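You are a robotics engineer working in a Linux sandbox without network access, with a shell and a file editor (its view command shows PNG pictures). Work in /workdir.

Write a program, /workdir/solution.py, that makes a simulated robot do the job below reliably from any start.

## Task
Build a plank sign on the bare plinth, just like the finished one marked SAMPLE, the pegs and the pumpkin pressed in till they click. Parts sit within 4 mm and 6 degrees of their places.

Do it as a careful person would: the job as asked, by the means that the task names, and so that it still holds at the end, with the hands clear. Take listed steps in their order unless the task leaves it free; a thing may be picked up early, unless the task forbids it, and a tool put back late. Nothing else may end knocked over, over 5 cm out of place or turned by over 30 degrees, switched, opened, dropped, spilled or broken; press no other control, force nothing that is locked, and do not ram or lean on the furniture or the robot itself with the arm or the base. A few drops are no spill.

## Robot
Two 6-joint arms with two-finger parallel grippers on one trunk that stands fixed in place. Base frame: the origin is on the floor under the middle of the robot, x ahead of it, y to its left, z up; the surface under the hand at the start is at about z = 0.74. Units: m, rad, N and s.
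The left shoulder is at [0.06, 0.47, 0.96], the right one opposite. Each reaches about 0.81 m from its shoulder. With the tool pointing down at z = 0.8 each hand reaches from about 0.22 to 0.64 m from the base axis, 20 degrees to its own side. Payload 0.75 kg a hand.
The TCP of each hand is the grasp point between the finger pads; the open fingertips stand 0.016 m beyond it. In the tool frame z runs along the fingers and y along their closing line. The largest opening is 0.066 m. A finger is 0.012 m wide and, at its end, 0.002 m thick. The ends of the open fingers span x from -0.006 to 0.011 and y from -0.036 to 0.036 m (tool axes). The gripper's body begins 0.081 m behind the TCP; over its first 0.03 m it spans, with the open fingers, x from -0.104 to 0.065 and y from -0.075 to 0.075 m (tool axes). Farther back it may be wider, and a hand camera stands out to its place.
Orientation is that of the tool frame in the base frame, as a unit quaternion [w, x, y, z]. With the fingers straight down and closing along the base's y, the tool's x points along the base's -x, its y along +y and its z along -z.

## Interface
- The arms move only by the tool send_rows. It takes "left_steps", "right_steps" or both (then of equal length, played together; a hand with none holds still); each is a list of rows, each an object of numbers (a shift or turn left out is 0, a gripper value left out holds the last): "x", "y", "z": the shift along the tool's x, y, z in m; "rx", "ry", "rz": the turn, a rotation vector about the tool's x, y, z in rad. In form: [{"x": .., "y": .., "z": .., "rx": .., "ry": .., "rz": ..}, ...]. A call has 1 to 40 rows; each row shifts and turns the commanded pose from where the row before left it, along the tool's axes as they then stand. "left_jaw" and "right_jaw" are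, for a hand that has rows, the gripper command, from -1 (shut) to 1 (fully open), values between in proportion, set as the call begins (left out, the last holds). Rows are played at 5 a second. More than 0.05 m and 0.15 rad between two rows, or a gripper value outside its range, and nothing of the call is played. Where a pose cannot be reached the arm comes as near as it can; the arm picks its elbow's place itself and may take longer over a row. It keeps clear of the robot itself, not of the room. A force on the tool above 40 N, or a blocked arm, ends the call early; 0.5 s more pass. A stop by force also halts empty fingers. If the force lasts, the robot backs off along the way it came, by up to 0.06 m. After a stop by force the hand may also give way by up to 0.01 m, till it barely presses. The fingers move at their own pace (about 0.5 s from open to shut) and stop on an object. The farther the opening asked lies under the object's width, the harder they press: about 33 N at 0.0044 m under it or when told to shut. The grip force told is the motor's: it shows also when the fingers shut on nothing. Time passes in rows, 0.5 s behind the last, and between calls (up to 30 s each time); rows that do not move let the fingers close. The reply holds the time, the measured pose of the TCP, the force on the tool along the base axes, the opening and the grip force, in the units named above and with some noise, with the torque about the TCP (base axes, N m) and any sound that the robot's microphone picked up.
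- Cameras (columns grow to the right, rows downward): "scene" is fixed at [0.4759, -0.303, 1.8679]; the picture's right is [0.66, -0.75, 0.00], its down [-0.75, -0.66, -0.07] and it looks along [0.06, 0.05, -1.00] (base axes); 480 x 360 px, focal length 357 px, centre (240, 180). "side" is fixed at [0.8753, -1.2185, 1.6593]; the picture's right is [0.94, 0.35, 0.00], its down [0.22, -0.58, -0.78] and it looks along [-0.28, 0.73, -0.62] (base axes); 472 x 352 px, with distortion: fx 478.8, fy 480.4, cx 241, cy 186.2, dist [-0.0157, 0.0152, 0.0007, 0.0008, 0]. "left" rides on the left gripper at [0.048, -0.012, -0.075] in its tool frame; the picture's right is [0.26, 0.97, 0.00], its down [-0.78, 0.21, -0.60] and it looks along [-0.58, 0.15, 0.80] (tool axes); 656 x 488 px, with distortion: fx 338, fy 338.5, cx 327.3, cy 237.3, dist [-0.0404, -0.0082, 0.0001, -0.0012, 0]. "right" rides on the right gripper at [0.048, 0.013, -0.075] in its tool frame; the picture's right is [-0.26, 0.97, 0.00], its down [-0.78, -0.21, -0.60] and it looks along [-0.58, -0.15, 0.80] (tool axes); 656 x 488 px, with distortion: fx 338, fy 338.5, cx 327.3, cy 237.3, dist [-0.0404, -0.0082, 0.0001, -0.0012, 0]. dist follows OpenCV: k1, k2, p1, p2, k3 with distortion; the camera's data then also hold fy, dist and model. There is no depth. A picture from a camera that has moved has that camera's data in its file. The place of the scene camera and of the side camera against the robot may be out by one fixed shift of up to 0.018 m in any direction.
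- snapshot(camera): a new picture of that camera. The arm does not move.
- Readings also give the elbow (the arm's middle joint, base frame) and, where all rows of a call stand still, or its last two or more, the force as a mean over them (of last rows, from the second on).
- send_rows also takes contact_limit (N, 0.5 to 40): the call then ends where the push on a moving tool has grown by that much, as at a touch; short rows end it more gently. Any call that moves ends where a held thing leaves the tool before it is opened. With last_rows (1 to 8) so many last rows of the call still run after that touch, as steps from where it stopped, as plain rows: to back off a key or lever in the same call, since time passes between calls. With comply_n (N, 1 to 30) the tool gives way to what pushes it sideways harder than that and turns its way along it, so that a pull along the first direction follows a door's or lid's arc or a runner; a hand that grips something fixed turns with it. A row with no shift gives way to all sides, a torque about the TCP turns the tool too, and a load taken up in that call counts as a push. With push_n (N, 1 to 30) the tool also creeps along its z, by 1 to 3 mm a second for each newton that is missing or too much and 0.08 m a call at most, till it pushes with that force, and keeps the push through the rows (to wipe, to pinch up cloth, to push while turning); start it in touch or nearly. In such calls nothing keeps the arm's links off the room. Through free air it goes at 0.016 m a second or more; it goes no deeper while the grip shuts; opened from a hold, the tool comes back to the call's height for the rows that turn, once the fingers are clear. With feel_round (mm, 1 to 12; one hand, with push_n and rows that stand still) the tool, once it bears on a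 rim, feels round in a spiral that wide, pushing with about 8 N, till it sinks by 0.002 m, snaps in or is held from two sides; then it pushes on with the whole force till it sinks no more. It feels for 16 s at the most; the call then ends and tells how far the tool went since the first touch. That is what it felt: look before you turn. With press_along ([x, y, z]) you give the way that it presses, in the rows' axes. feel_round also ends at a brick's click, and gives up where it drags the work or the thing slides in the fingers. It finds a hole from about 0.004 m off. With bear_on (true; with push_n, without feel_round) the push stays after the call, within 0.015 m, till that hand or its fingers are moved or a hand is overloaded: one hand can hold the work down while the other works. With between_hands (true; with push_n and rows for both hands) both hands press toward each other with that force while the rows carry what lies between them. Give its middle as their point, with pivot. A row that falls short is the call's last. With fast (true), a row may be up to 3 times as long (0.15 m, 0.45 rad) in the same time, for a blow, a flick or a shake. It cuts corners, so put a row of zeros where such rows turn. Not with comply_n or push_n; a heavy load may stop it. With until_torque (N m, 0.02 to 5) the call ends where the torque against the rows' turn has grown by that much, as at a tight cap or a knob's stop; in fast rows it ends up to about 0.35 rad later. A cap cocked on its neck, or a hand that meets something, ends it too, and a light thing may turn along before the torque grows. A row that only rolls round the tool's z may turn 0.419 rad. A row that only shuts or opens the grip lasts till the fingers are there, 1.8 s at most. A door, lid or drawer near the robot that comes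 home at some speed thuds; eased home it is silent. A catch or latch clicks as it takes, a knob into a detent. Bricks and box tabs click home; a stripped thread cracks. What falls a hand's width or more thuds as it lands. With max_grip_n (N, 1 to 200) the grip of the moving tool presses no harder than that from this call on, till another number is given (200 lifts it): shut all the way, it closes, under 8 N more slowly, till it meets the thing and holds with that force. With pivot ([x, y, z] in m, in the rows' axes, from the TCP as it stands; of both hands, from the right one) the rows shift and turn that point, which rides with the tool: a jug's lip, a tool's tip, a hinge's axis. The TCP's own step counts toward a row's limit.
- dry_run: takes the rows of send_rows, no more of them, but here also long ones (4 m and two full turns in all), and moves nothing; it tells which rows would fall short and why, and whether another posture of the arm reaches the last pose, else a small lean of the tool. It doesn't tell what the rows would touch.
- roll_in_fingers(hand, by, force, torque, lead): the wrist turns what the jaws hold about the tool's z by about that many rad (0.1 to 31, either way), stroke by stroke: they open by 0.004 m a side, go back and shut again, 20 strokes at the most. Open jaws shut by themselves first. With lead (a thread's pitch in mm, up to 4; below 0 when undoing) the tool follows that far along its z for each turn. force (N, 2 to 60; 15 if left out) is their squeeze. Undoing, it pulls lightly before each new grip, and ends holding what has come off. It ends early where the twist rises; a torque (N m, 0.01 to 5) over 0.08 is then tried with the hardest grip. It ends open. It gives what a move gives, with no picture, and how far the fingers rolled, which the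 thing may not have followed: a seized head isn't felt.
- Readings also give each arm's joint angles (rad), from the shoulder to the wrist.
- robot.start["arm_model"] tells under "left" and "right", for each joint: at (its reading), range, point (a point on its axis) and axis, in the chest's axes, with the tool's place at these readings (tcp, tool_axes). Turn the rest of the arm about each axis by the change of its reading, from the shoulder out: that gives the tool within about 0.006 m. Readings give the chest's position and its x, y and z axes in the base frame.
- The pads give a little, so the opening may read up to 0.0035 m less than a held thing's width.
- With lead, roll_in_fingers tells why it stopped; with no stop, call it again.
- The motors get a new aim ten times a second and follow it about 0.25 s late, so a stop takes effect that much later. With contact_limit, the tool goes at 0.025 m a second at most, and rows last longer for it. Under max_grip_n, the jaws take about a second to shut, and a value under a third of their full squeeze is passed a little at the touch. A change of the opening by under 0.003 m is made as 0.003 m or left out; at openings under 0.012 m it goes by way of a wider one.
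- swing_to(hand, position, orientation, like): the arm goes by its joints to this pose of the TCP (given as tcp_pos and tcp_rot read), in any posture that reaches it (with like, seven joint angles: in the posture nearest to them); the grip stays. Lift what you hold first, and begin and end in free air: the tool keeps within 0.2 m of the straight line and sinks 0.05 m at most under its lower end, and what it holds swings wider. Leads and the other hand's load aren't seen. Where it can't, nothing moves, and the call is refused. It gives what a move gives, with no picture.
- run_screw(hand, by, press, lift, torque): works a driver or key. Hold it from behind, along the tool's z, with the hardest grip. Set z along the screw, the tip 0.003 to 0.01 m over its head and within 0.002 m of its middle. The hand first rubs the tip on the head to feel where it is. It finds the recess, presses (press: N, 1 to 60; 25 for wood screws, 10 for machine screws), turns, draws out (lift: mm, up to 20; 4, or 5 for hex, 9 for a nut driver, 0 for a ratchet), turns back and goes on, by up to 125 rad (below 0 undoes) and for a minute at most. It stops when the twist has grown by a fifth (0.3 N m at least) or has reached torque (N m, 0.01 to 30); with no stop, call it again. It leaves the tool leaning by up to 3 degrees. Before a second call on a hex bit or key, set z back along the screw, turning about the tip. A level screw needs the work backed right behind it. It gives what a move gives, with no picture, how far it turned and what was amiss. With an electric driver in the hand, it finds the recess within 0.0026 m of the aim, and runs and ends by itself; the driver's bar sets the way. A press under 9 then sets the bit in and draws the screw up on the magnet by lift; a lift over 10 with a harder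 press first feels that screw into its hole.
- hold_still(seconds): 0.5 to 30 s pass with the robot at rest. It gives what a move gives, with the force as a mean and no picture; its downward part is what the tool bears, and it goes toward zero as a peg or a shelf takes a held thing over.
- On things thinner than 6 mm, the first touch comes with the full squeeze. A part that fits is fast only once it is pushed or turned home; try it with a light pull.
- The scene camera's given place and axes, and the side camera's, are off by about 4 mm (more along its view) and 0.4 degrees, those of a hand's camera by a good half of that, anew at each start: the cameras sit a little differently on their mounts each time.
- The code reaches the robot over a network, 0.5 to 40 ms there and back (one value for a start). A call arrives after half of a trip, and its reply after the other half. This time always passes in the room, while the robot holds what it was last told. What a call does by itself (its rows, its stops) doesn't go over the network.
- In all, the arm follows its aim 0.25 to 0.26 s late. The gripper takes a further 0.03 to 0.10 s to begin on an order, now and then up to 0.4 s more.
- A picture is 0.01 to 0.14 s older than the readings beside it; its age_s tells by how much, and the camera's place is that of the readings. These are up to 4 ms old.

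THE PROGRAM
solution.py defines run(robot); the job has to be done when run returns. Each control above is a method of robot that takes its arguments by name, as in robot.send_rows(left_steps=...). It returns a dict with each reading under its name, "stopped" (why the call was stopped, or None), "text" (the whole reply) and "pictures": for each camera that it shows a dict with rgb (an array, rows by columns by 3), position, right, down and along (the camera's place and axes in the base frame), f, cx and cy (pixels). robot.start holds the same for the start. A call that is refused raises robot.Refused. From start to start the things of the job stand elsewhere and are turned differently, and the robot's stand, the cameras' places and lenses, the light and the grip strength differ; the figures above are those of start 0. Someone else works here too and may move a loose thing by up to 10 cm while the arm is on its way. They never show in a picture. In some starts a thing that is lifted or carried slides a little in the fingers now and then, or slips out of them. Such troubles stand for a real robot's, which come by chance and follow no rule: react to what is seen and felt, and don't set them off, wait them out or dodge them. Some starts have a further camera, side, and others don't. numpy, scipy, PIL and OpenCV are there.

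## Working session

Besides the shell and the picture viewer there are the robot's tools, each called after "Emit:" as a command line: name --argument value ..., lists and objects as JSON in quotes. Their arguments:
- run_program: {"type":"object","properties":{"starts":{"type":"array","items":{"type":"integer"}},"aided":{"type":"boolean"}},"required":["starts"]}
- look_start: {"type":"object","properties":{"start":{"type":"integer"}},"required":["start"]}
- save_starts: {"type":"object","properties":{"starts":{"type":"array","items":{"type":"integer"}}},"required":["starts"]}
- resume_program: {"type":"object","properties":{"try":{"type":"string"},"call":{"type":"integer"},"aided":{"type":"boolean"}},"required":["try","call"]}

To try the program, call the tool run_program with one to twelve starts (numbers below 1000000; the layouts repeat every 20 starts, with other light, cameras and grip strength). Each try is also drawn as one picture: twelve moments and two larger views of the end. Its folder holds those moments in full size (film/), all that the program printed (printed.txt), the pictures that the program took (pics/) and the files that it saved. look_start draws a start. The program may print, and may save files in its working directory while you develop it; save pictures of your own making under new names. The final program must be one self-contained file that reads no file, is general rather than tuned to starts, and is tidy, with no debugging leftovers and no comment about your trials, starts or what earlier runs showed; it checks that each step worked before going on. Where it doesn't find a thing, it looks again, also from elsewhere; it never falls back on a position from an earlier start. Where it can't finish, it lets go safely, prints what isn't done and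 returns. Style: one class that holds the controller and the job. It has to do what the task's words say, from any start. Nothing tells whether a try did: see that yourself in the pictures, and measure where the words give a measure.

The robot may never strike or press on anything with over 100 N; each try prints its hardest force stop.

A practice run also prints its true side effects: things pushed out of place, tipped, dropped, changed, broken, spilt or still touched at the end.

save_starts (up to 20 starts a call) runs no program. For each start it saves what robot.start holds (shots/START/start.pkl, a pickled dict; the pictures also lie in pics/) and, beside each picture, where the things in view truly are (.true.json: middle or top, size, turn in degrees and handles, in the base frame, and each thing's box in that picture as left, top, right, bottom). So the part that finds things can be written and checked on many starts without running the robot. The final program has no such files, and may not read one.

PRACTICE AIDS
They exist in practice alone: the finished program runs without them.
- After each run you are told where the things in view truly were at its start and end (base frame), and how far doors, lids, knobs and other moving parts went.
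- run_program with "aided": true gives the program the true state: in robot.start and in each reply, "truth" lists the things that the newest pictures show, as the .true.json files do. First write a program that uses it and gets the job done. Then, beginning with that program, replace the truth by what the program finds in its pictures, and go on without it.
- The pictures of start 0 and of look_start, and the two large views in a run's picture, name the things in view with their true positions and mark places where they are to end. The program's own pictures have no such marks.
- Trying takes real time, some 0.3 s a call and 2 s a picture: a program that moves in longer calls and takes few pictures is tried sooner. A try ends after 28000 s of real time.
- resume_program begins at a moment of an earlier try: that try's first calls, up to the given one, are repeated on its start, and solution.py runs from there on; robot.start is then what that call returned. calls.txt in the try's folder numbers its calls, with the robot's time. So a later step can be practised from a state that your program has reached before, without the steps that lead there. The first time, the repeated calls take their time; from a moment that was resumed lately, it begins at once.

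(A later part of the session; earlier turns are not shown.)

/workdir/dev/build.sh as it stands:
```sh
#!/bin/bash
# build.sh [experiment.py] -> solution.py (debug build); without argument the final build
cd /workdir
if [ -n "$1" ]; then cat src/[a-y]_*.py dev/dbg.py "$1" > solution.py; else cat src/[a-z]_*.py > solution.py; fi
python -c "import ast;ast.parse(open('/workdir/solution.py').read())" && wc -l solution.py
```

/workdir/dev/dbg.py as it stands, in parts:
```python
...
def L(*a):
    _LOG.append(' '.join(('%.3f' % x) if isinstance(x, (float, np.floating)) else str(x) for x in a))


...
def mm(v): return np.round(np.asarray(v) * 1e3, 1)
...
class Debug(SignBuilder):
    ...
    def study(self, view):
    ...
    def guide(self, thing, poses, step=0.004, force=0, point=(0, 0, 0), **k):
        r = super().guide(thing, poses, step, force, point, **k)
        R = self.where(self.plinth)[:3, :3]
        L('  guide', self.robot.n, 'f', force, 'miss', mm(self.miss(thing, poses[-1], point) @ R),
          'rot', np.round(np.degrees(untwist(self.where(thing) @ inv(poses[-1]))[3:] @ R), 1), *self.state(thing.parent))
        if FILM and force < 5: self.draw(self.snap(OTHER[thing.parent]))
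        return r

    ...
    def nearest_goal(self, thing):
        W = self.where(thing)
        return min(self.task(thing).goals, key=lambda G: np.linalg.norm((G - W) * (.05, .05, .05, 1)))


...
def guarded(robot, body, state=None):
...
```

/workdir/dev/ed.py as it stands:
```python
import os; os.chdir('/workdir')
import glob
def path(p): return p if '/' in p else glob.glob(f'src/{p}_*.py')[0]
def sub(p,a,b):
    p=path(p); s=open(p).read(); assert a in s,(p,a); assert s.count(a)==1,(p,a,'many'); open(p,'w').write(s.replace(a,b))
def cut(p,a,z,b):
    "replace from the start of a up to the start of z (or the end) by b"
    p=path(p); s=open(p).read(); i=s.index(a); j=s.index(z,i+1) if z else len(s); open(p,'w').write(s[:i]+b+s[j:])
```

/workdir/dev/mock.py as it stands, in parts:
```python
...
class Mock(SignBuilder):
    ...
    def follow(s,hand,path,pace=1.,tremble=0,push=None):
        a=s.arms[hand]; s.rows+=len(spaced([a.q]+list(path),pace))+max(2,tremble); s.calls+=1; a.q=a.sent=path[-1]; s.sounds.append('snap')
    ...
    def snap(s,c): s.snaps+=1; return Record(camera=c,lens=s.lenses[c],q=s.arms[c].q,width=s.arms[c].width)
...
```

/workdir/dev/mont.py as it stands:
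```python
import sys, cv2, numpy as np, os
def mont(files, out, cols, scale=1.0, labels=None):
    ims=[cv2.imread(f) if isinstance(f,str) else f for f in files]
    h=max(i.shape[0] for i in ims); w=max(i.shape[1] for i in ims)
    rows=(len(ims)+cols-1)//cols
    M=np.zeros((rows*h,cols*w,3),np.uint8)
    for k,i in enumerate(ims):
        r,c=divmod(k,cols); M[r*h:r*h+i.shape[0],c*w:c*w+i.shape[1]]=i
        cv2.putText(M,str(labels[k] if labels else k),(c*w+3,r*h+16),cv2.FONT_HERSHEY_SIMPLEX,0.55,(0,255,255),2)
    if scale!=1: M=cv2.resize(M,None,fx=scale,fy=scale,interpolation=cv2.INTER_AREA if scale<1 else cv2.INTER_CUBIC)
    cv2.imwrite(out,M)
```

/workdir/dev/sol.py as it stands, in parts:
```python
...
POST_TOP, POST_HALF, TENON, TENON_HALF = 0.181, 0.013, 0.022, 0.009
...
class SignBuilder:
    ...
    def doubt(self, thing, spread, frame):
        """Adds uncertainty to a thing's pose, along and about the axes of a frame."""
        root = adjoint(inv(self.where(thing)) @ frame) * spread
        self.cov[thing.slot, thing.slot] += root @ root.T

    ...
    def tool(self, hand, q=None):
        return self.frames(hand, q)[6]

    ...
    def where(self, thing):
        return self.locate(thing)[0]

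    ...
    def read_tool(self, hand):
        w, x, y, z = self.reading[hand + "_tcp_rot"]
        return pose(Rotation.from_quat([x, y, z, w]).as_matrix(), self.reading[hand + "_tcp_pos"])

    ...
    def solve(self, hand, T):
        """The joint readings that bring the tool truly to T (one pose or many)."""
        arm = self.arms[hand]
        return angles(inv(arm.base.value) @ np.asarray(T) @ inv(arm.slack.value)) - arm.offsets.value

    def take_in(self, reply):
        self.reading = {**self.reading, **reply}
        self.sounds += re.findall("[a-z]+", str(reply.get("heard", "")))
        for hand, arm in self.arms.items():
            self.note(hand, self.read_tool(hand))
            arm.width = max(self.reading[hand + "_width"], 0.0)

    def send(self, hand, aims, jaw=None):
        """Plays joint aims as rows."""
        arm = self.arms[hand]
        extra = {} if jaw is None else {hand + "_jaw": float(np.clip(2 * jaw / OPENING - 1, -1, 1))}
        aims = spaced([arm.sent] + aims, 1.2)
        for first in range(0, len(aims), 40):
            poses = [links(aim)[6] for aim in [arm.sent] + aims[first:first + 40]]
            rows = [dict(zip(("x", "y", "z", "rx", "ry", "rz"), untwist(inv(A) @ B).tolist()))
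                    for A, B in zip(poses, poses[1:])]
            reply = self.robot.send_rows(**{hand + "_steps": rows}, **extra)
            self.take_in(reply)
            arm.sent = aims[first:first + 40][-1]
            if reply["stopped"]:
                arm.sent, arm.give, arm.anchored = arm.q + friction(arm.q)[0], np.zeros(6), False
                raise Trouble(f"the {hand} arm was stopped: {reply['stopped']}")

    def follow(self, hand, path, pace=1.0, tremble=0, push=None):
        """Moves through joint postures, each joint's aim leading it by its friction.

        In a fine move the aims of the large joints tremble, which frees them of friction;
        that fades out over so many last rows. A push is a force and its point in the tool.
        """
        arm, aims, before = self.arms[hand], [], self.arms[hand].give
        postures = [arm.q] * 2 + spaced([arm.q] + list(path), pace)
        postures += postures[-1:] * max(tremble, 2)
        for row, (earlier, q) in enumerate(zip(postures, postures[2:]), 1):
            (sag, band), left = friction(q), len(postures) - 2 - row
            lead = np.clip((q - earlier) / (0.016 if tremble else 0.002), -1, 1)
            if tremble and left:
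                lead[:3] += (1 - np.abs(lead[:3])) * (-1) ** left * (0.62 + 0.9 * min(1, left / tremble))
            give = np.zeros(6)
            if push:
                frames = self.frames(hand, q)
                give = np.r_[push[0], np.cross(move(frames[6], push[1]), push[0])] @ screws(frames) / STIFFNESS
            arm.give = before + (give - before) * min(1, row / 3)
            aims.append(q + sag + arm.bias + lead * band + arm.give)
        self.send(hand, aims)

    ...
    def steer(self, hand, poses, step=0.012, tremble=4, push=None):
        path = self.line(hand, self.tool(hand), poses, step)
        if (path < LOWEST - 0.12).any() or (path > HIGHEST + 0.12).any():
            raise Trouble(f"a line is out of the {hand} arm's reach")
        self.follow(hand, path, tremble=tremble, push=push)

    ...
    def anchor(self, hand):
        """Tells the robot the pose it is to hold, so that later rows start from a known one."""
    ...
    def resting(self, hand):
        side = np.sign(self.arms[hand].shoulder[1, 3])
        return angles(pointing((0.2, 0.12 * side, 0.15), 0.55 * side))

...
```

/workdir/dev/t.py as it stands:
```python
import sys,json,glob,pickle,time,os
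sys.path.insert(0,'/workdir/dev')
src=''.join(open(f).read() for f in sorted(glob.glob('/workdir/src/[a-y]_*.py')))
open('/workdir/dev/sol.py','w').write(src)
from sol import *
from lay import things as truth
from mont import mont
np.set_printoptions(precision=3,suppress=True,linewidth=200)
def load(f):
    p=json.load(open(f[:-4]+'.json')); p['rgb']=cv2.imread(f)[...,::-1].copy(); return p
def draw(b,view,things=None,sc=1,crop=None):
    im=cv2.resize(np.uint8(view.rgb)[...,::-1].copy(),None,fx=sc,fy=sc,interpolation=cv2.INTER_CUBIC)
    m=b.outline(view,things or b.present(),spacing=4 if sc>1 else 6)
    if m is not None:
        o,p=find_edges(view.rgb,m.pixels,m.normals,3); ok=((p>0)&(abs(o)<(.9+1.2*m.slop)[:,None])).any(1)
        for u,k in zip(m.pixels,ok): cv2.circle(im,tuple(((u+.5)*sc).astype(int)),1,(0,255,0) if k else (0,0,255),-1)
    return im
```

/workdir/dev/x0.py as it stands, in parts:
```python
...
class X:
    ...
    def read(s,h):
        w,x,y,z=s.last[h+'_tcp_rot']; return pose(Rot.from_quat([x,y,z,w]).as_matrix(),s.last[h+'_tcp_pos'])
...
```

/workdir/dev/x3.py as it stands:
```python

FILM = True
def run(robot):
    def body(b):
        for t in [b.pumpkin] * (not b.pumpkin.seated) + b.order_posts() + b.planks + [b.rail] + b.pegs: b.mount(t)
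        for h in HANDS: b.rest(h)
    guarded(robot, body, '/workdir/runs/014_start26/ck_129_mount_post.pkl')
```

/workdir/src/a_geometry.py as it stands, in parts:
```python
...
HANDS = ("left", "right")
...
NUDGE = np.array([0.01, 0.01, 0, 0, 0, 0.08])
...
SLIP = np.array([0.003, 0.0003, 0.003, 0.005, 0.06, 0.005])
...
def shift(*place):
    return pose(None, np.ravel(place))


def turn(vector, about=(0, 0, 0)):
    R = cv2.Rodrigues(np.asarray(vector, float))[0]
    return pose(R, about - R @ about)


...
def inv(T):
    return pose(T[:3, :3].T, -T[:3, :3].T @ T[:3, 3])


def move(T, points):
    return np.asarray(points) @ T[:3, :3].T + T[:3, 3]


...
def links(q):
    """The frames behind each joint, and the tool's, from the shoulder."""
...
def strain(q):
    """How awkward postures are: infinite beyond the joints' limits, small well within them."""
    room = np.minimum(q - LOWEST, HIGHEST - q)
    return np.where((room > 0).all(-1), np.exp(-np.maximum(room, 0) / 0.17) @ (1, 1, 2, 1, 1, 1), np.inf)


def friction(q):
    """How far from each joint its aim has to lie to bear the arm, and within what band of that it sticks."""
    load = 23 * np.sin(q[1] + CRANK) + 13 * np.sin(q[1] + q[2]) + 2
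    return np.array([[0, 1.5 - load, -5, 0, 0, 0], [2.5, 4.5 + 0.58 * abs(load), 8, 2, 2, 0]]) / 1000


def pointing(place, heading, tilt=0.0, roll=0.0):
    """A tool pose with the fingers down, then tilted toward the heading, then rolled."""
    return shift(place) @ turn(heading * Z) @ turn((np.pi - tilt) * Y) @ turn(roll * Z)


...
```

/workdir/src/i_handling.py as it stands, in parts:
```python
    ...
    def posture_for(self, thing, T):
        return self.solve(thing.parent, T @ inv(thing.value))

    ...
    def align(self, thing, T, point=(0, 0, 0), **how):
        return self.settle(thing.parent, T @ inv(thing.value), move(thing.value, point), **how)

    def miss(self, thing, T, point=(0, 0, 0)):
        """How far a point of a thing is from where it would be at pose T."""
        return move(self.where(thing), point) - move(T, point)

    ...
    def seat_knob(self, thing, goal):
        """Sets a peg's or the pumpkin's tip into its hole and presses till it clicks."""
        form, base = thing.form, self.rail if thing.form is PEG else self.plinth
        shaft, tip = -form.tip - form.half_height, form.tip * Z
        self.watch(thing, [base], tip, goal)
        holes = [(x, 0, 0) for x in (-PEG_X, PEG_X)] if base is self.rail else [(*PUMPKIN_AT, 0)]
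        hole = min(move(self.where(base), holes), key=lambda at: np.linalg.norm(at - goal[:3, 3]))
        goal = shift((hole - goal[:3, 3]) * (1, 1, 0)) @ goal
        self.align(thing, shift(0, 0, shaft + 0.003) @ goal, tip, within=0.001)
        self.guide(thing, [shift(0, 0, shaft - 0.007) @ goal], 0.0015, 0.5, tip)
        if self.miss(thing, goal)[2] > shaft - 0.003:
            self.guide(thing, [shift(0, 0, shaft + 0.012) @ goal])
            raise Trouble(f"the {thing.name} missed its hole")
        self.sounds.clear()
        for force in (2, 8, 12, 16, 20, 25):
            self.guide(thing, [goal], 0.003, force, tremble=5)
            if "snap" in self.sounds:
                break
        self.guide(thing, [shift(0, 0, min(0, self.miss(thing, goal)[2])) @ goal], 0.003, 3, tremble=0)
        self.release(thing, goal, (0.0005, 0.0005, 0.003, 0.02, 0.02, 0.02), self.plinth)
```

View /workdir/dev/a.png

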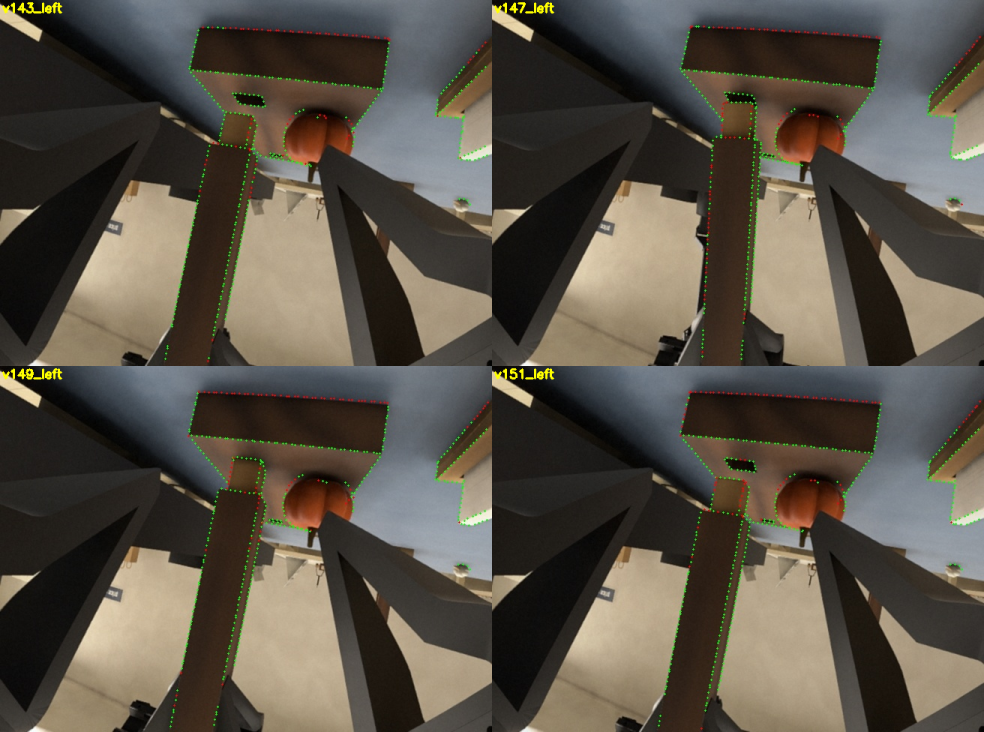

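```bash
cd /workdir; cat > dev/x4.py <<'E'

def run(robot):
    def body(b):
        D=[]; rng=np.random.default_rng(1)
        for h in HANDS: b.follow(h,[b.resting(h)]); b.anchor(h)
        for h,sg in (('right',1),('left',-1)):
            a=b.arms[h]; n=0; Q=[]
            while len(Q)<14:
                q=np.array([sg*1.25,rng.uniform(-.1,.95),rng.uniform(.5,2.),rng.normal(0,.5),rng.uniform(.5,1.7),0]); F=links(q)
                if F[6,2,3]>-.02 and F[3,2,3]>.05 and F[4,2,3]>0.03: Q.append(q)
            for q in sorted(Q,key=lambda q:q[1]):
                c=q+friction(q)[0]; d=np.array([.03,.05,.04,.03,.03,.03]); out=[]
                b.send(h,[c-d]*2)
                for s in (1,-1):
                    b.send(h,[c+d*s*k/3 for k in range(-2,4)]); r=b.reading
                    out+=[a.sent-np.delete(r[h+'_joint angles'],2)*np.array([a.sense,1,1,a.sense,1,a.sense])]
                D.append((q,*out))
            b.follow(h,[b.resting(h)])
        _pickle.dump(D,open('D.pkl','wb'))
    guarded(robot, body)
E
dev/build.sh dev/x4.py
```

```text
2042 solution.py
```

Emit:
run_program --starts '[26,31]' --aided true

```text
start 26: the program ran to its end; ended at 183 s after 90 calls; force stops 0; side effects: none; picture: runs/022_start26/film.png
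truly, at the start (base frame, m): bare sign plinth middle [0.58, -0.11, 0.753], turned 60.0 degrees; grooved post middle [0.485, -0.361, 0.856], turned -179.0 degrees; grooved post middle [0.487, -0.451, 0.856], turned -89.0 degrees; green plank middle [0.502, 0.213, 0.764], turned -86.0 degrees; orange plank middle [0.606, 0.219, 0.764], turned -86.0 degrees; white plank middle [0.398, 0.206, 0.764], turned -86.0 degrees; red plank middle [0.554, 0.216, 0.764], turned -86.0 degrees; yellow plank middle [0.45, 0.209, 0.764], turned -86.0 degrees; sign cap rail middle [0.32, -0.057, 0.748], turned -123.0 degrees; cream pumpkin peg middle [0.327, -0.254, 0.754], turned 148.0 degrees; cream pumpkin peg middle [0.653, -0.416, 0.754], turned -168.0 degrees; orange wooden pumpkin middle [0.329, -0.537, 0.762], turned -127.0 degrees; post and peg rack middle [0.436, -0.407, 0.758], turned -89.0 degrees; plank rack middle [0.502, 0.213, 0.746], turned -86.0 degrees
truly, at the end (base frame, m): bare sign plinth middle [0.58, -0.11, 0.753], turned 60.0 degrees; grooved post middle [0.485, -0.361, 0.856], turned -179.0 degrees; grooved post middle [0.487, -0.451, 0.856], turned -89.0 degrees; green plank middle [0.502, 0.213, 0.764], turned -86.0 degrees; orange plank middle [0.606, 0.219, 0.764], turned -86.0 degrees; white plank middle [0.398, 0.206, 0.764], turned -86.0 degrees; red plank middle [0.554, 0.216, 0.764], turned -86.0 degrees; yellow plank middle [0.45, 0.209, 0.764], turned -86.0 degrees; sign cap rail middle [0.32, -0.057, 0.748], turned -123.0 degrees; cream pumpkin peg middle [0.327, -0.254, 0.754], turned 148.0 degrees; cream pumpkin peg middle [0.653, -0.416, 0.754], turned -168.0 degrees; orange wooden pumpkin middle [0.329, -0.537, 0.762], turned -127.0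 degrees; post and peg rack middle [0.436, -0.407, 0.758], turned -89.0 degrees
calls 90 sim 182 real 174 cpu 1

start 31: the program ran to its end; ended at 182 s after 90 calls; force stops 0; side effects: none; picture: runs/022_start31/film.png
truly, at the start (base frame, m): bare sign plinth middle [0.493, -0.1, 0.753], turned 87.0 degrees; grooved post middle [0.616, -0.395, 0.856], turned -178.0 degrees; grooved post middle [0.62, -0.485, 0.856], turned -88.0 degrees; green plank middle [0.563, 0.179, 0.764], turned -98.0 degrees; orange plank middle [0.666, 0.164, 0.764], turned -98.0 degrees; white plank middle [0.46, 0.194, 0.764], turned -98.0 degrees; red plank middle [0.614, 0.171, 0.764], turned -98.0 degrees; yellow plank middle [0.511, 0.186, 0.764], turned -98.0 degrees; sign cap rail middle [0.34, 0.15, 0.748], turned 90.0 degrees; cream pumpkin peg middle [0.655, -0.181, 0.754], turned -57.0 degrees; cream pumpkin peg middle [0.404, -0.313, 0.754], turned -82.0 degrees; orange wooden pumpkin middle [0.377, -0.235, 0.762], turned -33.0 degrees; plank rack middle [0.563, 0.179, 0.746], turned -98.0 degrees
truly, at the end (base frame, m): bare sign plinth middle [0.493, -0.1, 0.753], turned 87.0 degrees; grooved post middle [0.616, -0.395, 0.856], turned -178.0 degrees; grooved post middle [0.62, -0.485, 0.856], turned -88.0 degrees; green plank middle [0.563, 0.179, 0.764], turned -98.0 degrees; orange plank middle [0.666, 0.164, 0.764], turned -98.0 degrees; white plank middle [0.46, 0.194, 0.764], turned -98.0 degrees; red plank middle [0.614, 0.171, 0.764], turned -98.0 degrees; yellow plank middle [0.511, 0.186, 0.764], turned -98.0 degrees; sign cap rail middle [0.34, 0.15, 0.748], turned 90.0 degrees; cream pumpkin peg middle [0.655, -0.181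, 0.754], turned -57.0 degrees; cream pumpkin peg middle [0.404, -0.313, 0.754], turned -82.0 degrees; orange wooden pumpkin middle [0.377, -0.235, 0.762], turned -33.0 degrees
calls 90 sim 182 real 182 cpu 1
```

```bash
cd /workdir; cat > dev/id3.py <<'E'
from t import *
np.set_printoptions(precision=1)
for f in sorted(glob.glob(f'/workdir/runs/022*/D.pkl')):
  DD=np.array(pickle.load(open(f,'rb')))
  for D in (DD[:14],DD[14:]):
    q=D[:,0]; c=(D[:,1]+D[:,2])*500; hw=(D[:,1]-D[:,2])*500
    F=np.array([links(x) for x in q]); r=lambda k:np.cos(q[:,0])*F[:,k,0,3]+np.sin(q[:,0])*F[:,k,1,3]
    e,w,t=r(2),r(3),r(6); one=1+0*e
    for j,A in((1,np.c_[one,e,w-e,t-w]),(2,np.c_[one,w-e,t-w])):
        for nm,y in(('c ',c),('hw',hw)):
            k=np.linalg.lstsq(A,y[:,j],rcond=None)[0]; print(j,nm,k,'sd %.1f'%(A@k-y[:,j]).std(),'range',np.percentile(y[:,j],[0,50,100]),end='   ')
        print()
    print('mean hw',hw.mean(0),'mean c',c.mean(0),'model hw', np.mean([friction(x)[1] for x in q],0)*1e3,'c',np.mean([friction(x)[0] for x in q],0)*1e3)
E
python dev/id3.py
```

```text
1 c  [  9.  -62.2 -84.4 -13.8] sd 1.6 range [-34.4 -23.1 -16.7]   1 hw [16.8 36.7 -6.9 -2.4] sd 1.6 range [15.  18.3 24.5]   
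2 c  [-20.   61.7  -7.6] sd 3.9 range [-12.4  -3.8   7.3]   2 hw [-27.5 119.3   7.9] sd 2.9 range [-7.   6.3 12. ]   
mean hw [ 2.6 19.5  6.3  2.7  4.4  3.6] mean c [ -0.1 -24.2  -4.    0.4  -3.    0.9] model hw [ 2.5 18.4  8.   2.   2.   0. ] c [  0.  -22.4  -5.    0.    0.    0. ]
1 c  [  8.2 -77.4 -69.6  -5.9] sd 1.5 range [-30.  -21.4 -13.7]   1 hw [ 17.   40.3 -12.9 -14.2] sd 2.2 range [11.5 17.3 23. ]   
2 c  [-21.1  54.3  -4. ] sd 2.0 range [-11.3  -6.5  -1.7]   2 hw [ 2.7 10.3  3.3] sd 3.5 range [ 1.5  5.8 15. ]   
mean hw [ 2.4 16.9  5.9  2.5  5.3  4.2] mean c [ -0.6 -21.8  -6.2   1.5  -2.8  -2.1] model hw [ 2.5 18.3  8.   2.   2.   0. ] c [  0.  -22.2  -5.    0.    0.    0. ]
1 c  [ -4.  -83.9 -29.9 -10.7] sd 1.4 range [-36.4 -22.9 -17.9]   1 hw [ 16.3  41.8  -7.9 -12.5] sd 1.0 range [12.5 17.8 23.5]   
2 c  [ 13.6 -55.7  -4.1] sd 3.9 range [-8.8 -3.   4.8]   2 hw [-23.9 100.   16.5] sd 2.9 range [-4.5  6.  10.5]   
mean hw [ 2.4 18.1  5.7  3.1  3.7  1.5] mean c [  0.1 -24.7  -2.3   0.9  -4.2   1.2] model hw [ 2.5 18.4  8.   2.   2.   0. ] c [  0.  -22.4  -5.    0.    0.    0. ]
1 c  [ -3.1 -72.2 -29.3 -19.6] sd 1.3 range [-29.8 -23.4 -15.5]   1 hw [-3.4 24.2 68.8  3.6] sd 1.0 range [13.5 20.  23. ]   
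2 c  [-5.8 -4.8  5.3] sd 1.5 range [-9.  -6.3 -4.7]   2 hw [ 22.6 -45.1 -11.3] sd 2.2 range [ 4.   9.5 13. ]   
mean hw [ 2.3 19.4  8.7  2.3  4.5  1.9] mean c [  0.3 -22.6  -6.5   0.5  -1.7  -1.1] model hw [ 2.5 18.3  8.   2.   2.   0. ] c [  0.  -22.2  -5.    0.    0.    0. ]
```

```bash
cd /workdir; cat > dev/x4.py <<'E'

def run(robot):
    def body(b):
        h='right'; a=b.arms[h]; a.sent=a.q; b.anchor(h)
        q=b.solve(h,shift(0,0,.04)@b.tool(h)); L(q,friction(q)*1e3)
        b.follow(h,[q]); c=q+friction(q)[0]
        J=lambda:np.round(1e3*(np.delete(b.reading[h+'_joint angles'],2)*np.array([a.sense,1,1,a.sense,1,a.sense])-q)[:3])
        d=np.array([.01,.05,.03,0,0,0])
        for A in (0,15,20,25,30,35,40):
            out=[]
            for s in (1,-1):
                b.send(h,[c+s*d]*3+[c]); out.append(J())
                b.send(h,[c+(-1)**k*A*1e-3*np.array([.1,1,.4,0,0,0]) for k in range(6)]+[c]); out.append(J())
            L(A,*out,b.robot.t)
    guarded(robot, body,'/workdir/runs/021_start26/ck_151_end.pkl')
E
dev/build.sh dev/x4.py
```

```text
2037 solution.py
```

Emit:
resume_program --try "021_start26" --call 151 --aided true

```text
start 26: the program ran to its end; ended at 450 s after 30 calls; force stops 0; side effects: ps post is still touched; picture: runs/023_start26/film.png
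truly, at the start (base frame, m): bare sign plinth middle [0.58, -0.11, 0.753], turned 60.0 degrees; grooved post middle [0.485, -0.361, 0.856], turned -179.0 degrees; grooved post middle [0.487, -0.451, 0.856], turned -89.0 degrees; green plank middle [0.502, 0.213, 0.764], turned -86.0 degrees; orange plank middle [0.606, 0.219, 0.764], turned -86.0 degrees; white plank middle [0.398, 0.206, 0.764], turned -86.0 degrees; red plank middle [0.554, 0.216, 0.764], turned -86.0 degrees; yellow plank middle [0.45, 0.209, 0.764], turned -86.0 degrees; sign cap rail middle [0.32, -0.057, 0.748], turned -123.0 degrees; cream pumpkin peg middle [0.327, -0.254, 0.754], turned 148.0 degrees; cream pumpkin peg middle [0.653, -0.416, 0.754], turned -168.0 degrees; orange wooden pumpkin middle [0.329, -0.537, 0.762], turned -127.0 degrees; post and peg rack middle [0.436, -0.407, 0.758], turned -89.0 degrees; plank rack middle [0.502, 0.213, 0.746], turned -86.0 degrees
truly, at the end (base frame, m): bare sign plinth middle [0.287, 0.025, 0.753], turned 86.0 degrees; grooved post middle [0.485, -0.361, 0.856], turned -179.0 degrees; grooved post middle [0.27, 0.127, 0.915], turned -93.0 degrees; green plank middle [0.502, 0.213, 0.764], turned -86.0 degrees; orange plank middle [0.606, 0.219, 0.764], turned -86.0 degrees; white plank middle [0.398, 0.206, 0.764], turned -86.0 degrees; red plank middle [0.554, 0.216, 0.764], turned -86.0 degrees; yellow plank middle [0.45, 0.209, 0.764], turned -86.0 degrees; sign cap rail middle [0.511, -0.652, 0.748], turned -180.0 degrees; cream pumpkin peg middle [0.327, -0.254, 0.754], turned 148.0 degrees; cream pumpkin peg middle [0.653, -0.416, 0.754], turned -168.0 degrees; orange wooden pumpkin middle [0.318, 0.108, 0.777], turned -104.0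 degrees; plank rack middle [0.502, 0.213, 0.746], turned -86.0 degrees
calls 181 sim 450 real 70 cpu 1
```

```bash
cd /workdir; cat runs/023*/log.txt | cut -c1-150; tail -12 runs/021*/calls.txt | cut -c1-200
```

```text
[ 1.151  0.669  0.965  0.286  1.    -0.453] [[  0.   -31.    -5.     0.     0.     0.  ]
 [  2.5   23.35   8.     2.     2.     0.  ]]
0 [ 3. 24. 16.] [ 3. 20. 14.] [ -4. -23.   0.] [ -3. -23.   2.] 406.500
15 [ 4. 22. 11.] [ 3. 12.  5.] [ -3. -20. -10.] [ -1. -11.   2.] 413.100
20 [ 4. 29.  4.] [ 1. 15. -2.] [ -3. -23.   0.] [ -1. -11.   5.] 419.700
25 [ 4. 27.  7.] [-1.  8.  5.] [ -4. -21.  -9.] [ 1. -9.  7.] 426.400
30 [ 6. 22. 19.] [1. 6. 4.] [ -4. -25.  -7.] [ 1. -9.  9.] 433.000
35 [ 6. 19. 25.] [ 1. -4.  9.] [ -4. -27.   4.] [ 1. -2.  9.] 441.500
40 [ 3. 24. 25.] [ 1. -4.  9.] [ -3. -23.  -2.] [ 1.  1. -2.] 450.100
140 358.5 s send_rows
141 367.7 s send_rows
142 380.3 s send_rows
143 380.3 s snapshot
144 383.6 s send_rows
145 386.0 s send_rows
146 388.7 s send_rows
147 388.8 s snapshot
148 394.4 s send_rows
149 394.4 s snapshot
150 397.2 s send_rows
151 397.2 s snapshot
```

```bash
cd /workdir/dev; python - <<'E'
from ed import *
sub('f',"""            if tremble and left:
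                lead[:3] += (1 - np.abs(lead[:3])) * (-1) ** left * (0.62 + 0.9 * min(1, left / tremble))
""","""            if tremble:
                lead[:3] += (1 - np.abs(lead[:3])) * WAVE(left, tremble)
""")
E
cd ..; cat > dev/x4.py <<'E'

def run(robot):
    def body(b):
        global WAVE
        h='right'; a=b.arms[h]; rng=np.random.default_rng(1); R={}
        b.follow(h,[b.resting(h)]); b.anchor(h)
        sine=lambda lo,hi:lambda left,n:np.sin(left*np.pi/2)*(lo+(hi-lo)*min(1,left/n))
        V={'E':(12,sine(.9,1.8)),'F':(8,sine(1.05,1.7)),'G':(10,lambda left,n:(left>0)*(-1)**((left-1)//2)*(.75+.65*min(1,left/n))),'H':(16,sine(.9,1.7))}
        for P in (pointing((.28,.13,.97),1.2,.5,.3),pointing((.33,-.05,.86),1.0,.3,.5),pointing((.4,.1,1.02),1.2,.8,-.3),pointing((.3,-.2,.9),0.,.2,0),pointing((.3,.05,1.05),1.2,.3,1)):
            L(b.solve(h,P))
            for name,(n,WAVE) in V.items():
                T=shift(rng.normal(0,.004,3))@P
                b.follow(h,[b.solve(h,shift(0,0,.08)@T)]); a.bias=np.zeros(6); b.follow(h,[b.solve(h,T)]); E=[]
                for i in range(7):
                    if i>=3: T=shift(0,0,-.007 if i<6 else .02)@T
                    b.steer(h,[T],.008 if i in(0,1,2,6) else .0015,n)
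                    if i<3: a.bias+=(b.solve(h,T)-a.q)*(.9,.45,.35)[i]
                    E.append(mm(move(b.tool(h),(0,0,.03))-move(T,(0,0,.03))))
                R.setdefault(name,[]).append(E)
        for k,E in R.items():
            E=np.array(E); L(k,'lat',np.round(np.sqrt((E[...,:2]**2).sum(2).mean(0)),1),'max',np.round(np.sqrt((E[...,:2]**2).sum(2).max(0)),1),'z',np.round(np.sqrt((E[...,2]**2).mean(0)),1),'zm',np.round(E[...,2].mean(0),1))
        _pickle.dump(R,open('R.pkl','wb'))
    guarded(robot, body)
E
dev/build.sh dev/x4.py
```

```text
2045 solution.py
```

Emit:
run_program --starts '[26,31]' --aided true

```text
start 26: the program ran to its end; ended at 47 s after 15 calls; force stops 1, the hardest at 40 N; side effects: none; picture: runs/024_start26/film.png
truly, at the start (base frame, m): bare sign plinth middle [0.58, -0.11, 0.753], turned 60.0 degrees; grooved post middle [0.485, -0.361, 0.856], turned -179.0 degrees; grooved post middle [0.487, -0.451, 0.856], turned -89.0 degrees; green plank middle [0.502, 0.213, 0.764], turned -86.0 degrees; orange plank middle [0.606, 0.219, 0.764], turned -86.0 degrees; white plank middle [0.398, 0.206, 0.764], turned -86.0 degrees; red plank middle [0.554, 0.216, 0.764], turned -86.0 degrees; yellow plank middle [0.45, 0.209, 0.764], turned -86.0 degrees; sign cap rail middle [0.32, -0.057, 0.748], turned -123.0 degrees; cream pumpkin peg middle [0.327, -0.254, 0.754], turned 148.0 degrees; cream pumpkin peg middle [0.653, -0.416, 0.754], turned -168.0 degrees; orange wooden pumpkin middle [0.329, -0.537, 0.762], turned -127.0 degrees; post and peg rack middle [0.436, -0.407, 0.758], turned -89.0 degrees; plank rack middle [0.502, 0.213, 0.746], turned -86.0 degrees
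truly, at the end (base frame, m): bare sign plinth middle [0.58, -0.11, 0.753], turned 60.0 degrees; grooved post middle [0.485, -0.361, 0.856], turned -179.0 degrees; grooved post middle [0.487, -0.451, 0.856], turned -89.0 degrees; green plank middle [0.502, 0.213, 0.764], turned -86.0 degrees; orange plank middle [0.606, 0.219, 0.764], turned -86.0 degrees; white plank middle [0.398, 0.206, 0.764], turned -86.0 degrees; red plank middle [0.554, 0.216, 0.764], turned -86.0 degrees; yellow plank middle [0.45, 0.209, 0.764], turned -86.0 degrees; sign cap rail middle [0.32, -0.057, 0.748], turned -123.0 degrees; cream pumpkin peg middle [0.327, -0.254, 0.754], turned 148.0 degrees; cream pumpkin peg middle [0.653, -0.416, 0.754], turned -168.0 degrees; orange wooden pumpkin middle [0.329, -0.537, 0.762], turned -127.0 degrees; plank rack middle [0.502, 0.213, 0.746], turned -86.0 degrees
<run_path>.Trouble: the right arm was stopped: stopped in row 6 (right hand): the force on the tool passed its limit at 40 N (the readings are from after the stop) (hand on the other arm); the command
calls 15 sim 47 real 40 cpu 1

start 31: the program ran to its end; ended at 561 s after 182 calls; force stops 0; side effects: none; picture: runs/024_start31/film.png
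truly, at the start (base frame, m): bare sign plinth middle [0.493, -0.1, 0.753], turned 87.0 degrees; grooved post middle [0.616, -0.395, 0.856], turned -178.0 degrees; grooved post middle [0.62, -0.485, 0.856], turned -88.0 degrees; green plank middle [0.563, 0.179, 0.764], turned -98.0 degrees; orange plank middle [0.666, 0.164, 0.764], turned -98.0 degrees; white plank middle [0.46, 0.194, 0.764], turned -98.0 degrees; red plank middle [0.614, 0.171, 0.764], turned -98.0 degrees; yellow plank middle [0.511, 0.186, 0.764], turned -98.0 degrees; sign cap rail middle [0.34, 0.15, 0.748], turned 90.0 degrees; cream pumpkin peg middle [0.655, -0.181, 0.754], turned -57.0 degrees; cream pumpkin peg middle [0.404, -0.313, 0.754], turned -82.0 degrees; orange wooden pumpkin middle [0.377, -0.235, 0.762], turned -33.0 degrees; plank rack middle [0.563, 0.179, 0.746], turned -98.0 degrees
truly, at the end (base frame, m): bare sign plinth middle [0.493, -0.1, 0.753], turned 87.0 degrees; grooved post middle [0.616, -0.395, 0.856], turned -178.0 degrees; grooved post middle [0.62, -0.485, 0.856], turned -88.0 degrees; green plank middle [0.563, 0.179, 0.764], turned -98.0 degrees; orange plank middle [0.666, 0.164, 0.764], turned -98.0 degrees; white plank middle [0.46, 0.194, 0.764], turned -98.0 degrees; red plank middle [0.614, 0.171, 0.764], turned -98.0 degrees; yellow plank middle [0.511, 0.186, 0.764], turned -98.0 degrees; sign cap rail middle [0.34, 0.15, 0.748], turned 90.0 degrees; cream pumpkin peg middle [0.655, -0.181, 0.754], turned -57.0 degrees; cream pumpkin peg middle [0.404, -0.313, 0.754], turned -82.0 degrees; orange wooden pumpkin middle [0.377, -0.235, 0.762], turned -33.0 degrees; plank rack middle [0.563, 0.179, 0.746], turned -98.0 degrees
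calls 182 sim 561 real 470 cpu 3
```

```bash
cd /workdir; cat runs/024*/log.txt | cut -c1-200
```

```text
[ 1.223  0.722  0.849 -0.012  1.07   0.326]
   STOP 15 stopped in row 6 (right hand): the force on the tool passed its limit at 40 N (the readings are from after the stop) (hand on the other arm); the commanded pose is now the measured one
steer > follow > send ['  File "solution.py", line 1030, in send', '    raise Trouble(f"the {hand} arm was stopped: {reply[\'stopped\']}")', '<run_path>.Trouble: the right arm was stopped: stopped in 
[ 1.223  0.722  0.849 -0.012  1.07   0.326]
[0.999 0.444 1.667 0.    0.73  0.499]
[ 0.987  0.62   0.985  0.221  0.761 -0.611]
[ 0.932  0.073  2.056 -0.205  0.902  1.051]
[1.131 0.616 0.718 0.02  1.509 0.933]
E lat [2.3 1.  1.  0.7 0.7 0.8 0.5] max [3.1 1.2 1.5 1.  1.  1.2 0.6] z [0.8 2.3 0.3 1.6 1.5 0.8 1.9] zm [ 0.2  1.6 -0.2  0.2  0.9  0.6  0.8]
F lat [2.2 0.8 0.8 0.7 0.5 1.1 0.7] max [3.  1.3 1.1 1.1 0.7 1.6 1. ] z [2.5 1.3 2.2 1.2 0.7 1.6 0.6] zm [ 1.4  0.2 -0.4  0.5  0.3 -1.1  0.2]
G lat [2.4 1.1 0.5 0.9 0.6 1.2 0.8] max [3.2 1.9 0.9 1.1 0.8 1.6 0.9] z [1.5 1.6 1.1 1.4 0.9 1.8 1.2] zm [ 1.1  0.3 -0.7 -0.5  0.   1.4 -0.9]
H lat [2.4 0.6 0.7 0.7 0.8 0.9 0.7] max [3.1 0.9 1.  1.1 1.3 1.6 1. ] z [1.5 0.9 0.7 1.4 0.7 0.9 1.1] zm [1.4 0.1 0.2 0.8 0.4 0.2 0.5]
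```

```bash
cd /workdir/dev; python - <<'E'
from ed import *
sub('f',"WAVE(left, tremble)","np.sin(left * np.pi / 2) * (1.05 + 0.65 * min(1, left / tremble))")
sub('f',"arm.q + friction(arm.q)[0], np.zeros(6), False","arm.q, np.zeros(6), False")
sub('i',"force, tremble=5)","force, tremble=4)")
E
cd ..; dev/build.sh dev/x3.py
```

```text
2029 solution.py
```

Emit:
resume_program --try "014_start26" --call 129 --aided true

```text
start 26: the program ran to its end; ended at 401 s after 24 calls; force stops 0; side effects: ps post is still touched; picture: runs/025_start26/film.png
truly, at the start (base frame, m): bare sign plinth middle [0.58, -0.11, 0.753], turned 60.0 degrees; grooved post middle [0.485, -0.361, 0.856], turned -179.0 degrees; grooved post middle [0.487, -0.451, 0.856], turned -89.0 degrees; green plank middle [0.502, 0.213, 0.764], turned -86.0 degrees; orange plank middle [0.606, 0.219, 0.764], turned -86.0 degrees; white plank middle [0.398, 0.206, 0.764], turned -86.0 degrees; red plank middle [0.554, 0.216, 0.764], turned -86.0 degrees; yellow plank middle [0.45, 0.209, 0.764], turned -86.0 degrees; sign cap rail middle [0.32, -0.057, 0.748], turned -123.0 degrees; cream pumpkin peg middle [0.327, -0.254, 0.754], turned 148.0 degrees; cream pumpkin peg middle [0.653, -0.416, 0.754], turned -168.0 degrees; orange wooden pumpkin middle [0.329, -0.537, 0.762], turned -127.0 degrees; post and peg rack middle [0.436, -0.407, 0.758], turned -89.0 degrees; plank rack middle [0.502, 0.213, 0.746], turned -86.0 degrees
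truly, at the end (base frame, m): bare sign plinth middle [0.287, 0.025, 0.753], turned 86.0 degrees; grooved post middle [0.485, -0.361, 0.856], turned -179.0 degrees; grooved post middle [0.272, 0.125, 0.879], turned -94.0 degrees; green plank middle [0.502, 0.213, 0.764], turned -86.0 degrees; orange plank middle [0.606, 0.219, 0.764], turned -86.0 degrees; white plank middle [0.398, 0.206, 0.764], turned -86.0 degrees; red plank middle [0.554, 0.216, 0.764], turned -86.0 degrees; yellow plank middle [0.45, 0.209, 0.764], turned -86.0 degrees; sign cap rail middle [0.511, -0.652, 0.748], turned -180.0 degrees; cream pumpkin peg middle [0.327, -0.254, 0.754], turned 148.0 degrees; cream pumpkin peg middle [0.653, -0.416, 0.754], turned -168.0 degrees; orange wooden pumpkin middle [0.318, 0.108, 0.777], turned -104.0 degrees; plank rack middle [0.502, 0.213, 0.746], turned -86.0 degrees
<run_path>.Trouble: the tenon missed its socket
calls 153 sim 401 real 102 cpu 8
```

```bash
cd /workdir; cat runs/025*/log.txt | cut -c1-170
```

```text
> mount post @129 t=0
> pick @129 t=0
  hold right cost 0.8 at [  0.   0. 125.] z [-0.5   0.   -0.87] y [ 0. -1.  0.] skew 0
  see 133 right d 0.2mm 0.1deg ok: 11 bad: []
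  settle 136 tries 1 left 2.2
  settle 137 tries 1 left 0.6
  shut 138 w 24.9 grip 33.200
  see 143 left d 1.5mm 0.2deg ok: 6 bad: []
  watch 143 in hand [ 0.6 -1.  -1. ] mm [-0.3 -1.4 -0.2] deg scatter [0.6]
  settle 147 tries 4 left 0.5
  guide 148 f 1 miss [ 1.2 -0.7 -0.2] rot [ 0.1 -0.1 -0.3] F [-3 -5 -1] lead [ 1  1  4 -3  4 -3] w 24.9
  guide 150 f 1.500 miss [ 3.3 -1.1  7.3] rot [-0.3 -0.8  0.1] F [ -4 -12  -2] lead [ 0 16  3 -2  4  4] w 24.9
  guide 152 f 0 miss [-1.1 -0.1 -0.8] rot [ 0.1  0.1 -0.1] F [-3 -5 -5] lead [ 0  1 -4  1  1 -2] w 24.9
mount > mount > seat_post ['  File "solution.py", line 1741, in seat_post', '    raise Trouble("the tenon missed its socket")', '<run_path>.Trouble: the tenon missed its 
```

```bash
cd /workdir; cat > dev/x4.py <<'E'

def run(robot):
    def body(b):
        post=[t for t in b.posts if t.parent in HANDS][0]; h=post.parent; a=b.arms[h]; rng=np.random.default_rng(0)
        place=inv(b.where(b.plinth))@b.nearest_goal(post)
        ways=[np.array([i,j,0]) for i in(-1,1) for j in (-1,1)]
        for n in range(12):
            b.doubt(b.plinth,NUDGE/4,b.where(b.plinth)); b.doubt(post,SLIP,b.tool(h)); b.study(b.snap('left'))
            true=b.where(b.plinth)@place; off=np.r_[rng.uniform(-1,1,2)*1.2e-3,0]; goal=shift(off)@true; way=ways[n%4]
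            corner=way*TENON_HALF-TENON*Z
            def leaning(inset,height,tilt=.2): return goal@shift((TENON+height)*Z-inset*way)@turn(tilt*np.cross(Z,way)/1.414,corner)
            L('---',n,way,'off',mm(off@true[:3,:3]),'plinth',mm(b.where(b.plinth)[:2,3]))
            if n<8:
                b.align(post,leaning(.002,.006),corner,within=.0015,tries=3)
                b.guide(post,[leaning(.002,-.002)],.0015,2,corner,tremble=2)
                b.guide(post,[leaning(-.0015,-.003),leaning(-.0015,-.005,0),goal@shift(0,0,TENON-.008)],.002,3,corner,tremble=4)
            else:
                b.align(post,leaning(0,.006,0),corner,within=.0015,tries=3)
                b.guide(post,[leaning(0,-.001,0)],.0015,1,corner,tremble=2)
                r=b.robot.send_rows(**{h+'_steps':[{}]*2},push_n=8,feel_round=4,press_along=(-b.read_tool(h)[2,:3]).tolist()); b.take_in(r)
                L(r['text'].split('\n')[-1][:300] if 'chest' not in r['text'].split('\n')[-1] else r['text'][:300],r['time_s'])
                a.sent=a.q+friction(a.q)[0]+a.bias; a.give*=0
            L('RESULT depth %.1f'%(TENON*1e3-b.miss(post,goal)[2]*1e3))
            b.guide(post,[shift(0,0,.03)@b.where(post)],.005,tremble=2)
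            if n>=8: b.anchor(h)
    guarded(robot, body,'/workdir/runs/025_start26/ck_153_end.pkl')
E
dev/build.sh dev/x4.py
```

```text
2048 solution.py
```

Emit:
resume_program --try "025_start26" --call 153 --aided true

```text
start 26: the program ran to its end; ended at 413 s after 6 calls; force stops 0; side effects: ps post is still touched; picture: runs/026_start26/film.png
truly, at the start (base frame, m): bare sign plinth middle [0.58, -0.11, 0.753], turned 60.0 degrees; grooved post middle [0.485, -0.361, 0.856], turned -179.0 degrees; grooved post middle [0.487, -0.451, 0.856], turned -89.0 degrees; green plank middle [0.502, 0.213, 0.764], turned -86.0 degrees; orange plank middle [0.606, 0.219, 0.764], turned -86.0 degrees; white plank middle [0.398, 0.206, 0.764], turned -86.0 degrees; red plank middle [0.554, 0.216, 0.764], turned -86.0 degrees; yellow plank middle [0.45, 0.209, 0.764], turned -86.0 degrees; sign cap rail middle [0.32, -0.057, 0.748], turned -123.0 degrees; cream pumpkin peg middle [0.327, -0.254, 0.754], turned 148.0 degrees; cream pumpkin peg middle [0.653, -0.416, 0.754], turned -168.0 degrees; orange wooden pumpkin middle [0.329, -0.537, 0.762], turned -127.0 degrees; post and peg rack middle [0.436, -0.407, 0.758], turned -89.0 degrees; plank rack middle [0.502, 0.213, 0.746], turned -86.0 degrees
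truly, at the end (base frame, m): bare sign plinth middle [0.287, 0.025, 0.753], turned 86.0 degrees; grooved post middle [0.485, -0.361, 0.856], turned -179.0 degrees; grooved post middle [0.271, 0.124, 0.878], turned -94.0 degrees; green plank middle [0.502, 0.213, 0.764], turned -86.0 degrees; orange plank middle [0.606, 0.219, 0.764], turned -86.0 degrees; white plank middle [0.398, 0.206, 0.764], turned -86.0 degrees; red plank middle [0.554, 0.216, 0.764], turned -86.0 degrees; yellow plank middle [0.45, 0.209, 0.764], turned -86.0 degrees; sign cap rail middle [0.511, -0.652, 0.748], turned -180.0 degrees; cream pumpkin peg middle [0.327, -0.254, 0.754], turned 148.0 degrees; cream pumpkin peg middle [0.653, -0.416, 0.754], turned -168.0 degrees; orange wooden pumpkin middle [0.318, 0.108, 0.777], turned -104.0 degrees; plank rack middle [0.502, 0.213, 0.746], turned -86.0 degrees
<run_path>.Trouble: a line is out of the right arm's reach
calls 159 sim 413 real 21 cpu 1
```

```bash
cd /workdir; cat runs/026*/log.txt | grep -v 'f 0 miss' | grep -v ' see ' | cut -c1-230
```

```text
--- 0 [-1 -1  0] off [0.5 0.4 0. ] plinth [291.2  20.6]
  settle 155 tries 1 left 0.6
  guide 156 f 2 miss [-2.2  2.8 -1.5] rot [ 0.3  0.4 -0. ] F [-2 -4 -1] lead [-2  8 -2 -1 -3 -2] w 24.9
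  guide 157 f 3 miss [-2.2  1.3 -8.4] rot [ 0.2  0.6 -0.1] F [ 2  7 -1] lead [-1  0 -1 -2  9 -2] w 24.9
RESULT depth 16.3
--- 1 [-1  1  0] off [ 1.2 -1.  -0. ] plinth [291.2  20.6]
align > settle > settle > steer ['  File "solution.py", line 1065, in steer', '    raise Trouble(f"a line is out of the {hand} arm\'s reach")', "<run_path>.Trouble: a line is out of the right arm's reach", '']
```

```bash
cd /workdir; python - <<'E'
s=open('dev/x4.py').read()
s=s.replace("            L('---'","            if not np.isfinite(strain(b.posture_for(post,leaning(0,0))+(0,0,.1,0,0,0))): way=ways[0]; corner=way*TENON_HALF-TENON*Z\n            L('---'")
s=s.replace("b.guide(post,[leaning(.002,-.002)],.0015,2,corner,tremble=2)","b.guide(post,[leaning(.002,-.003)],.0015,0,corner,tremble=4)")
s=s.replace(".002,3,corner,tremble=4)",".002,2,corner,tremble=4)").replace("[leaning(0,-.001,0)],.0015,1,corner,tremble=2","[leaning(0,-.001,0)],.0015,0,corner,tremble=4")
s=s.replace("shift(0,0,.03)@b.where(post)","shift(0,0,.03-b.miss(post,goal)[2])@b.where(post)")
open('dev/x4.py','w').write(s)
E
dev/build.sh dev/x4.py
```

```text
2049 solution.py
```

Emit:
resume_program --try "025_start26" --call 153 --aided true

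```text
start 26: the program ran to its end; ended at 424 s after 10 calls; force stops 0; side effects: ps post is still touched; picture: runs/027_start26/film.png
truly, at the start (base frame, m): bare sign plinth middle [0.58, -0.11, 0.753], turned 60.0 degrees; grooved post middle [0.485, -0.361, 0.856], turned -179.0 degrees; grooved post middle [0.487, -0.451, 0.856], turned -89.0 degrees; green plank middle [0.502, 0.213, 0.764], turned -86.0 degrees; orange plank middle [0.606, 0.219, 0.764], turned -86.0 degrees; white plank middle [0.398, 0.206, 0.764], turned -86.0 degrees; red plank middle [0.554, 0.216, 0.764], turned -86.0 degrees; yellow plank middle [0.45, 0.209, 0.764], turned -86.0 degrees; sign cap rail middle [0.32, -0.057, 0.748], turned -123.0 degrees; cream pumpkin peg middle [0.327, -0.254, 0.754], turned 148.0 degrees; cream pumpkin peg middle [0.653, -0.416, 0.754], turned -168.0 degrees; orange wooden pumpkin middle [0.329, -0.537, 0.762], turned -127.0 degrees; post and peg rack middle [0.436, -0.407, 0.758], turned -89.0 degrees; plank rack middle [0.502, 0.213, 0.746], turned -86.0 degrees
truly, at the end (base frame, m): bare sign plinth middle [0.287, 0.025, 0.753], turned 86.0 degrees; grooved post middle [0.485, -0.361, 0.856], turned -179.0 degrees; grooved post middle [0.283, 0.135, 0.866], turned -93.0 degrees; green plank middle [0.502, 0.213, 0.764], turned -86.0 degrees; orange plank middle [0.606, 0.219, 0.764], turned -86.0 degrees; white plank middle [0.398, 0.206, 0.764], turned -86.0 degrees; red plank middle [0.554, 0.216, 0.764], turned -86.0 degrees; yellow plank middle [0.45, 0.209, 0.764], turned -86.0 degrees; sign cap rail middle [0.511, -0.652, 0.748], turned -180.0 degrees; cream pumpkin peg middle [0.327, -0.254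, 0.754], turned 148.0 degrees; cream pumpkin peg middle [0.653, -0.416, 0.754], turned -168.0 degrees; orange wooden pumpkin middle [0.318, 0.108, 0.777], turned -104.0 degrees; plank rack middle [0.502, 0.213, 0.746], turned -86.0 degrees
<run_path>.Trouble: a line is out of the right arm's reach
calls 163 sim 424 real 39 cpu 1
```

```bash
cd /workdir; cat runs/027*/log.txt | grep -v ' see ' | grep -v settle | cut -c1-260 | sed 's/ rot .*//'
```

```text
--- 0 [-1 -1  0] off [0.5 0.4 0. ] plinth [291.1  20.5]
  guide 156 f 0 miss [-0.2  0.1  0.3]
  guide 157 f 2 miss [-3.2  1.7 -9.3]
RESULT depth 17.3
  guide 158 f 0 miss [-1.6  0.1 -1.6]
--- 1 [-1  1  0] off [ 1.2 -1.  -0. ] plinth [291.3  20.5]
  guide 163 f 0 miss [ 0.9  1.4 -0.6]
guide > guide > steer ['  File "solution.py", line 1065, in steer', '    raise Trouble(f"a line is out of the {hand} arm\'s reach")', "<run_path>.Trouble: a line is out of the right arm's reach", '']
```

```bash
cd /workdir; python - <<'E'
s=open('dev/x4.py').read()
s=s.replace("if not np.isfinite(strain(b.posture_for(post,leaning(0,0))+(0,0,.1,0,0,0))):","L(b.posture_for(post,leaning(0,0)))\n            if strain(b.posture_for(post,leaning(0,0)))>1.5:")
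open('dev/x4.py','w').write(s)
E
dev/build.sh dev/x4.py
```

```text
2050 solution.py
```

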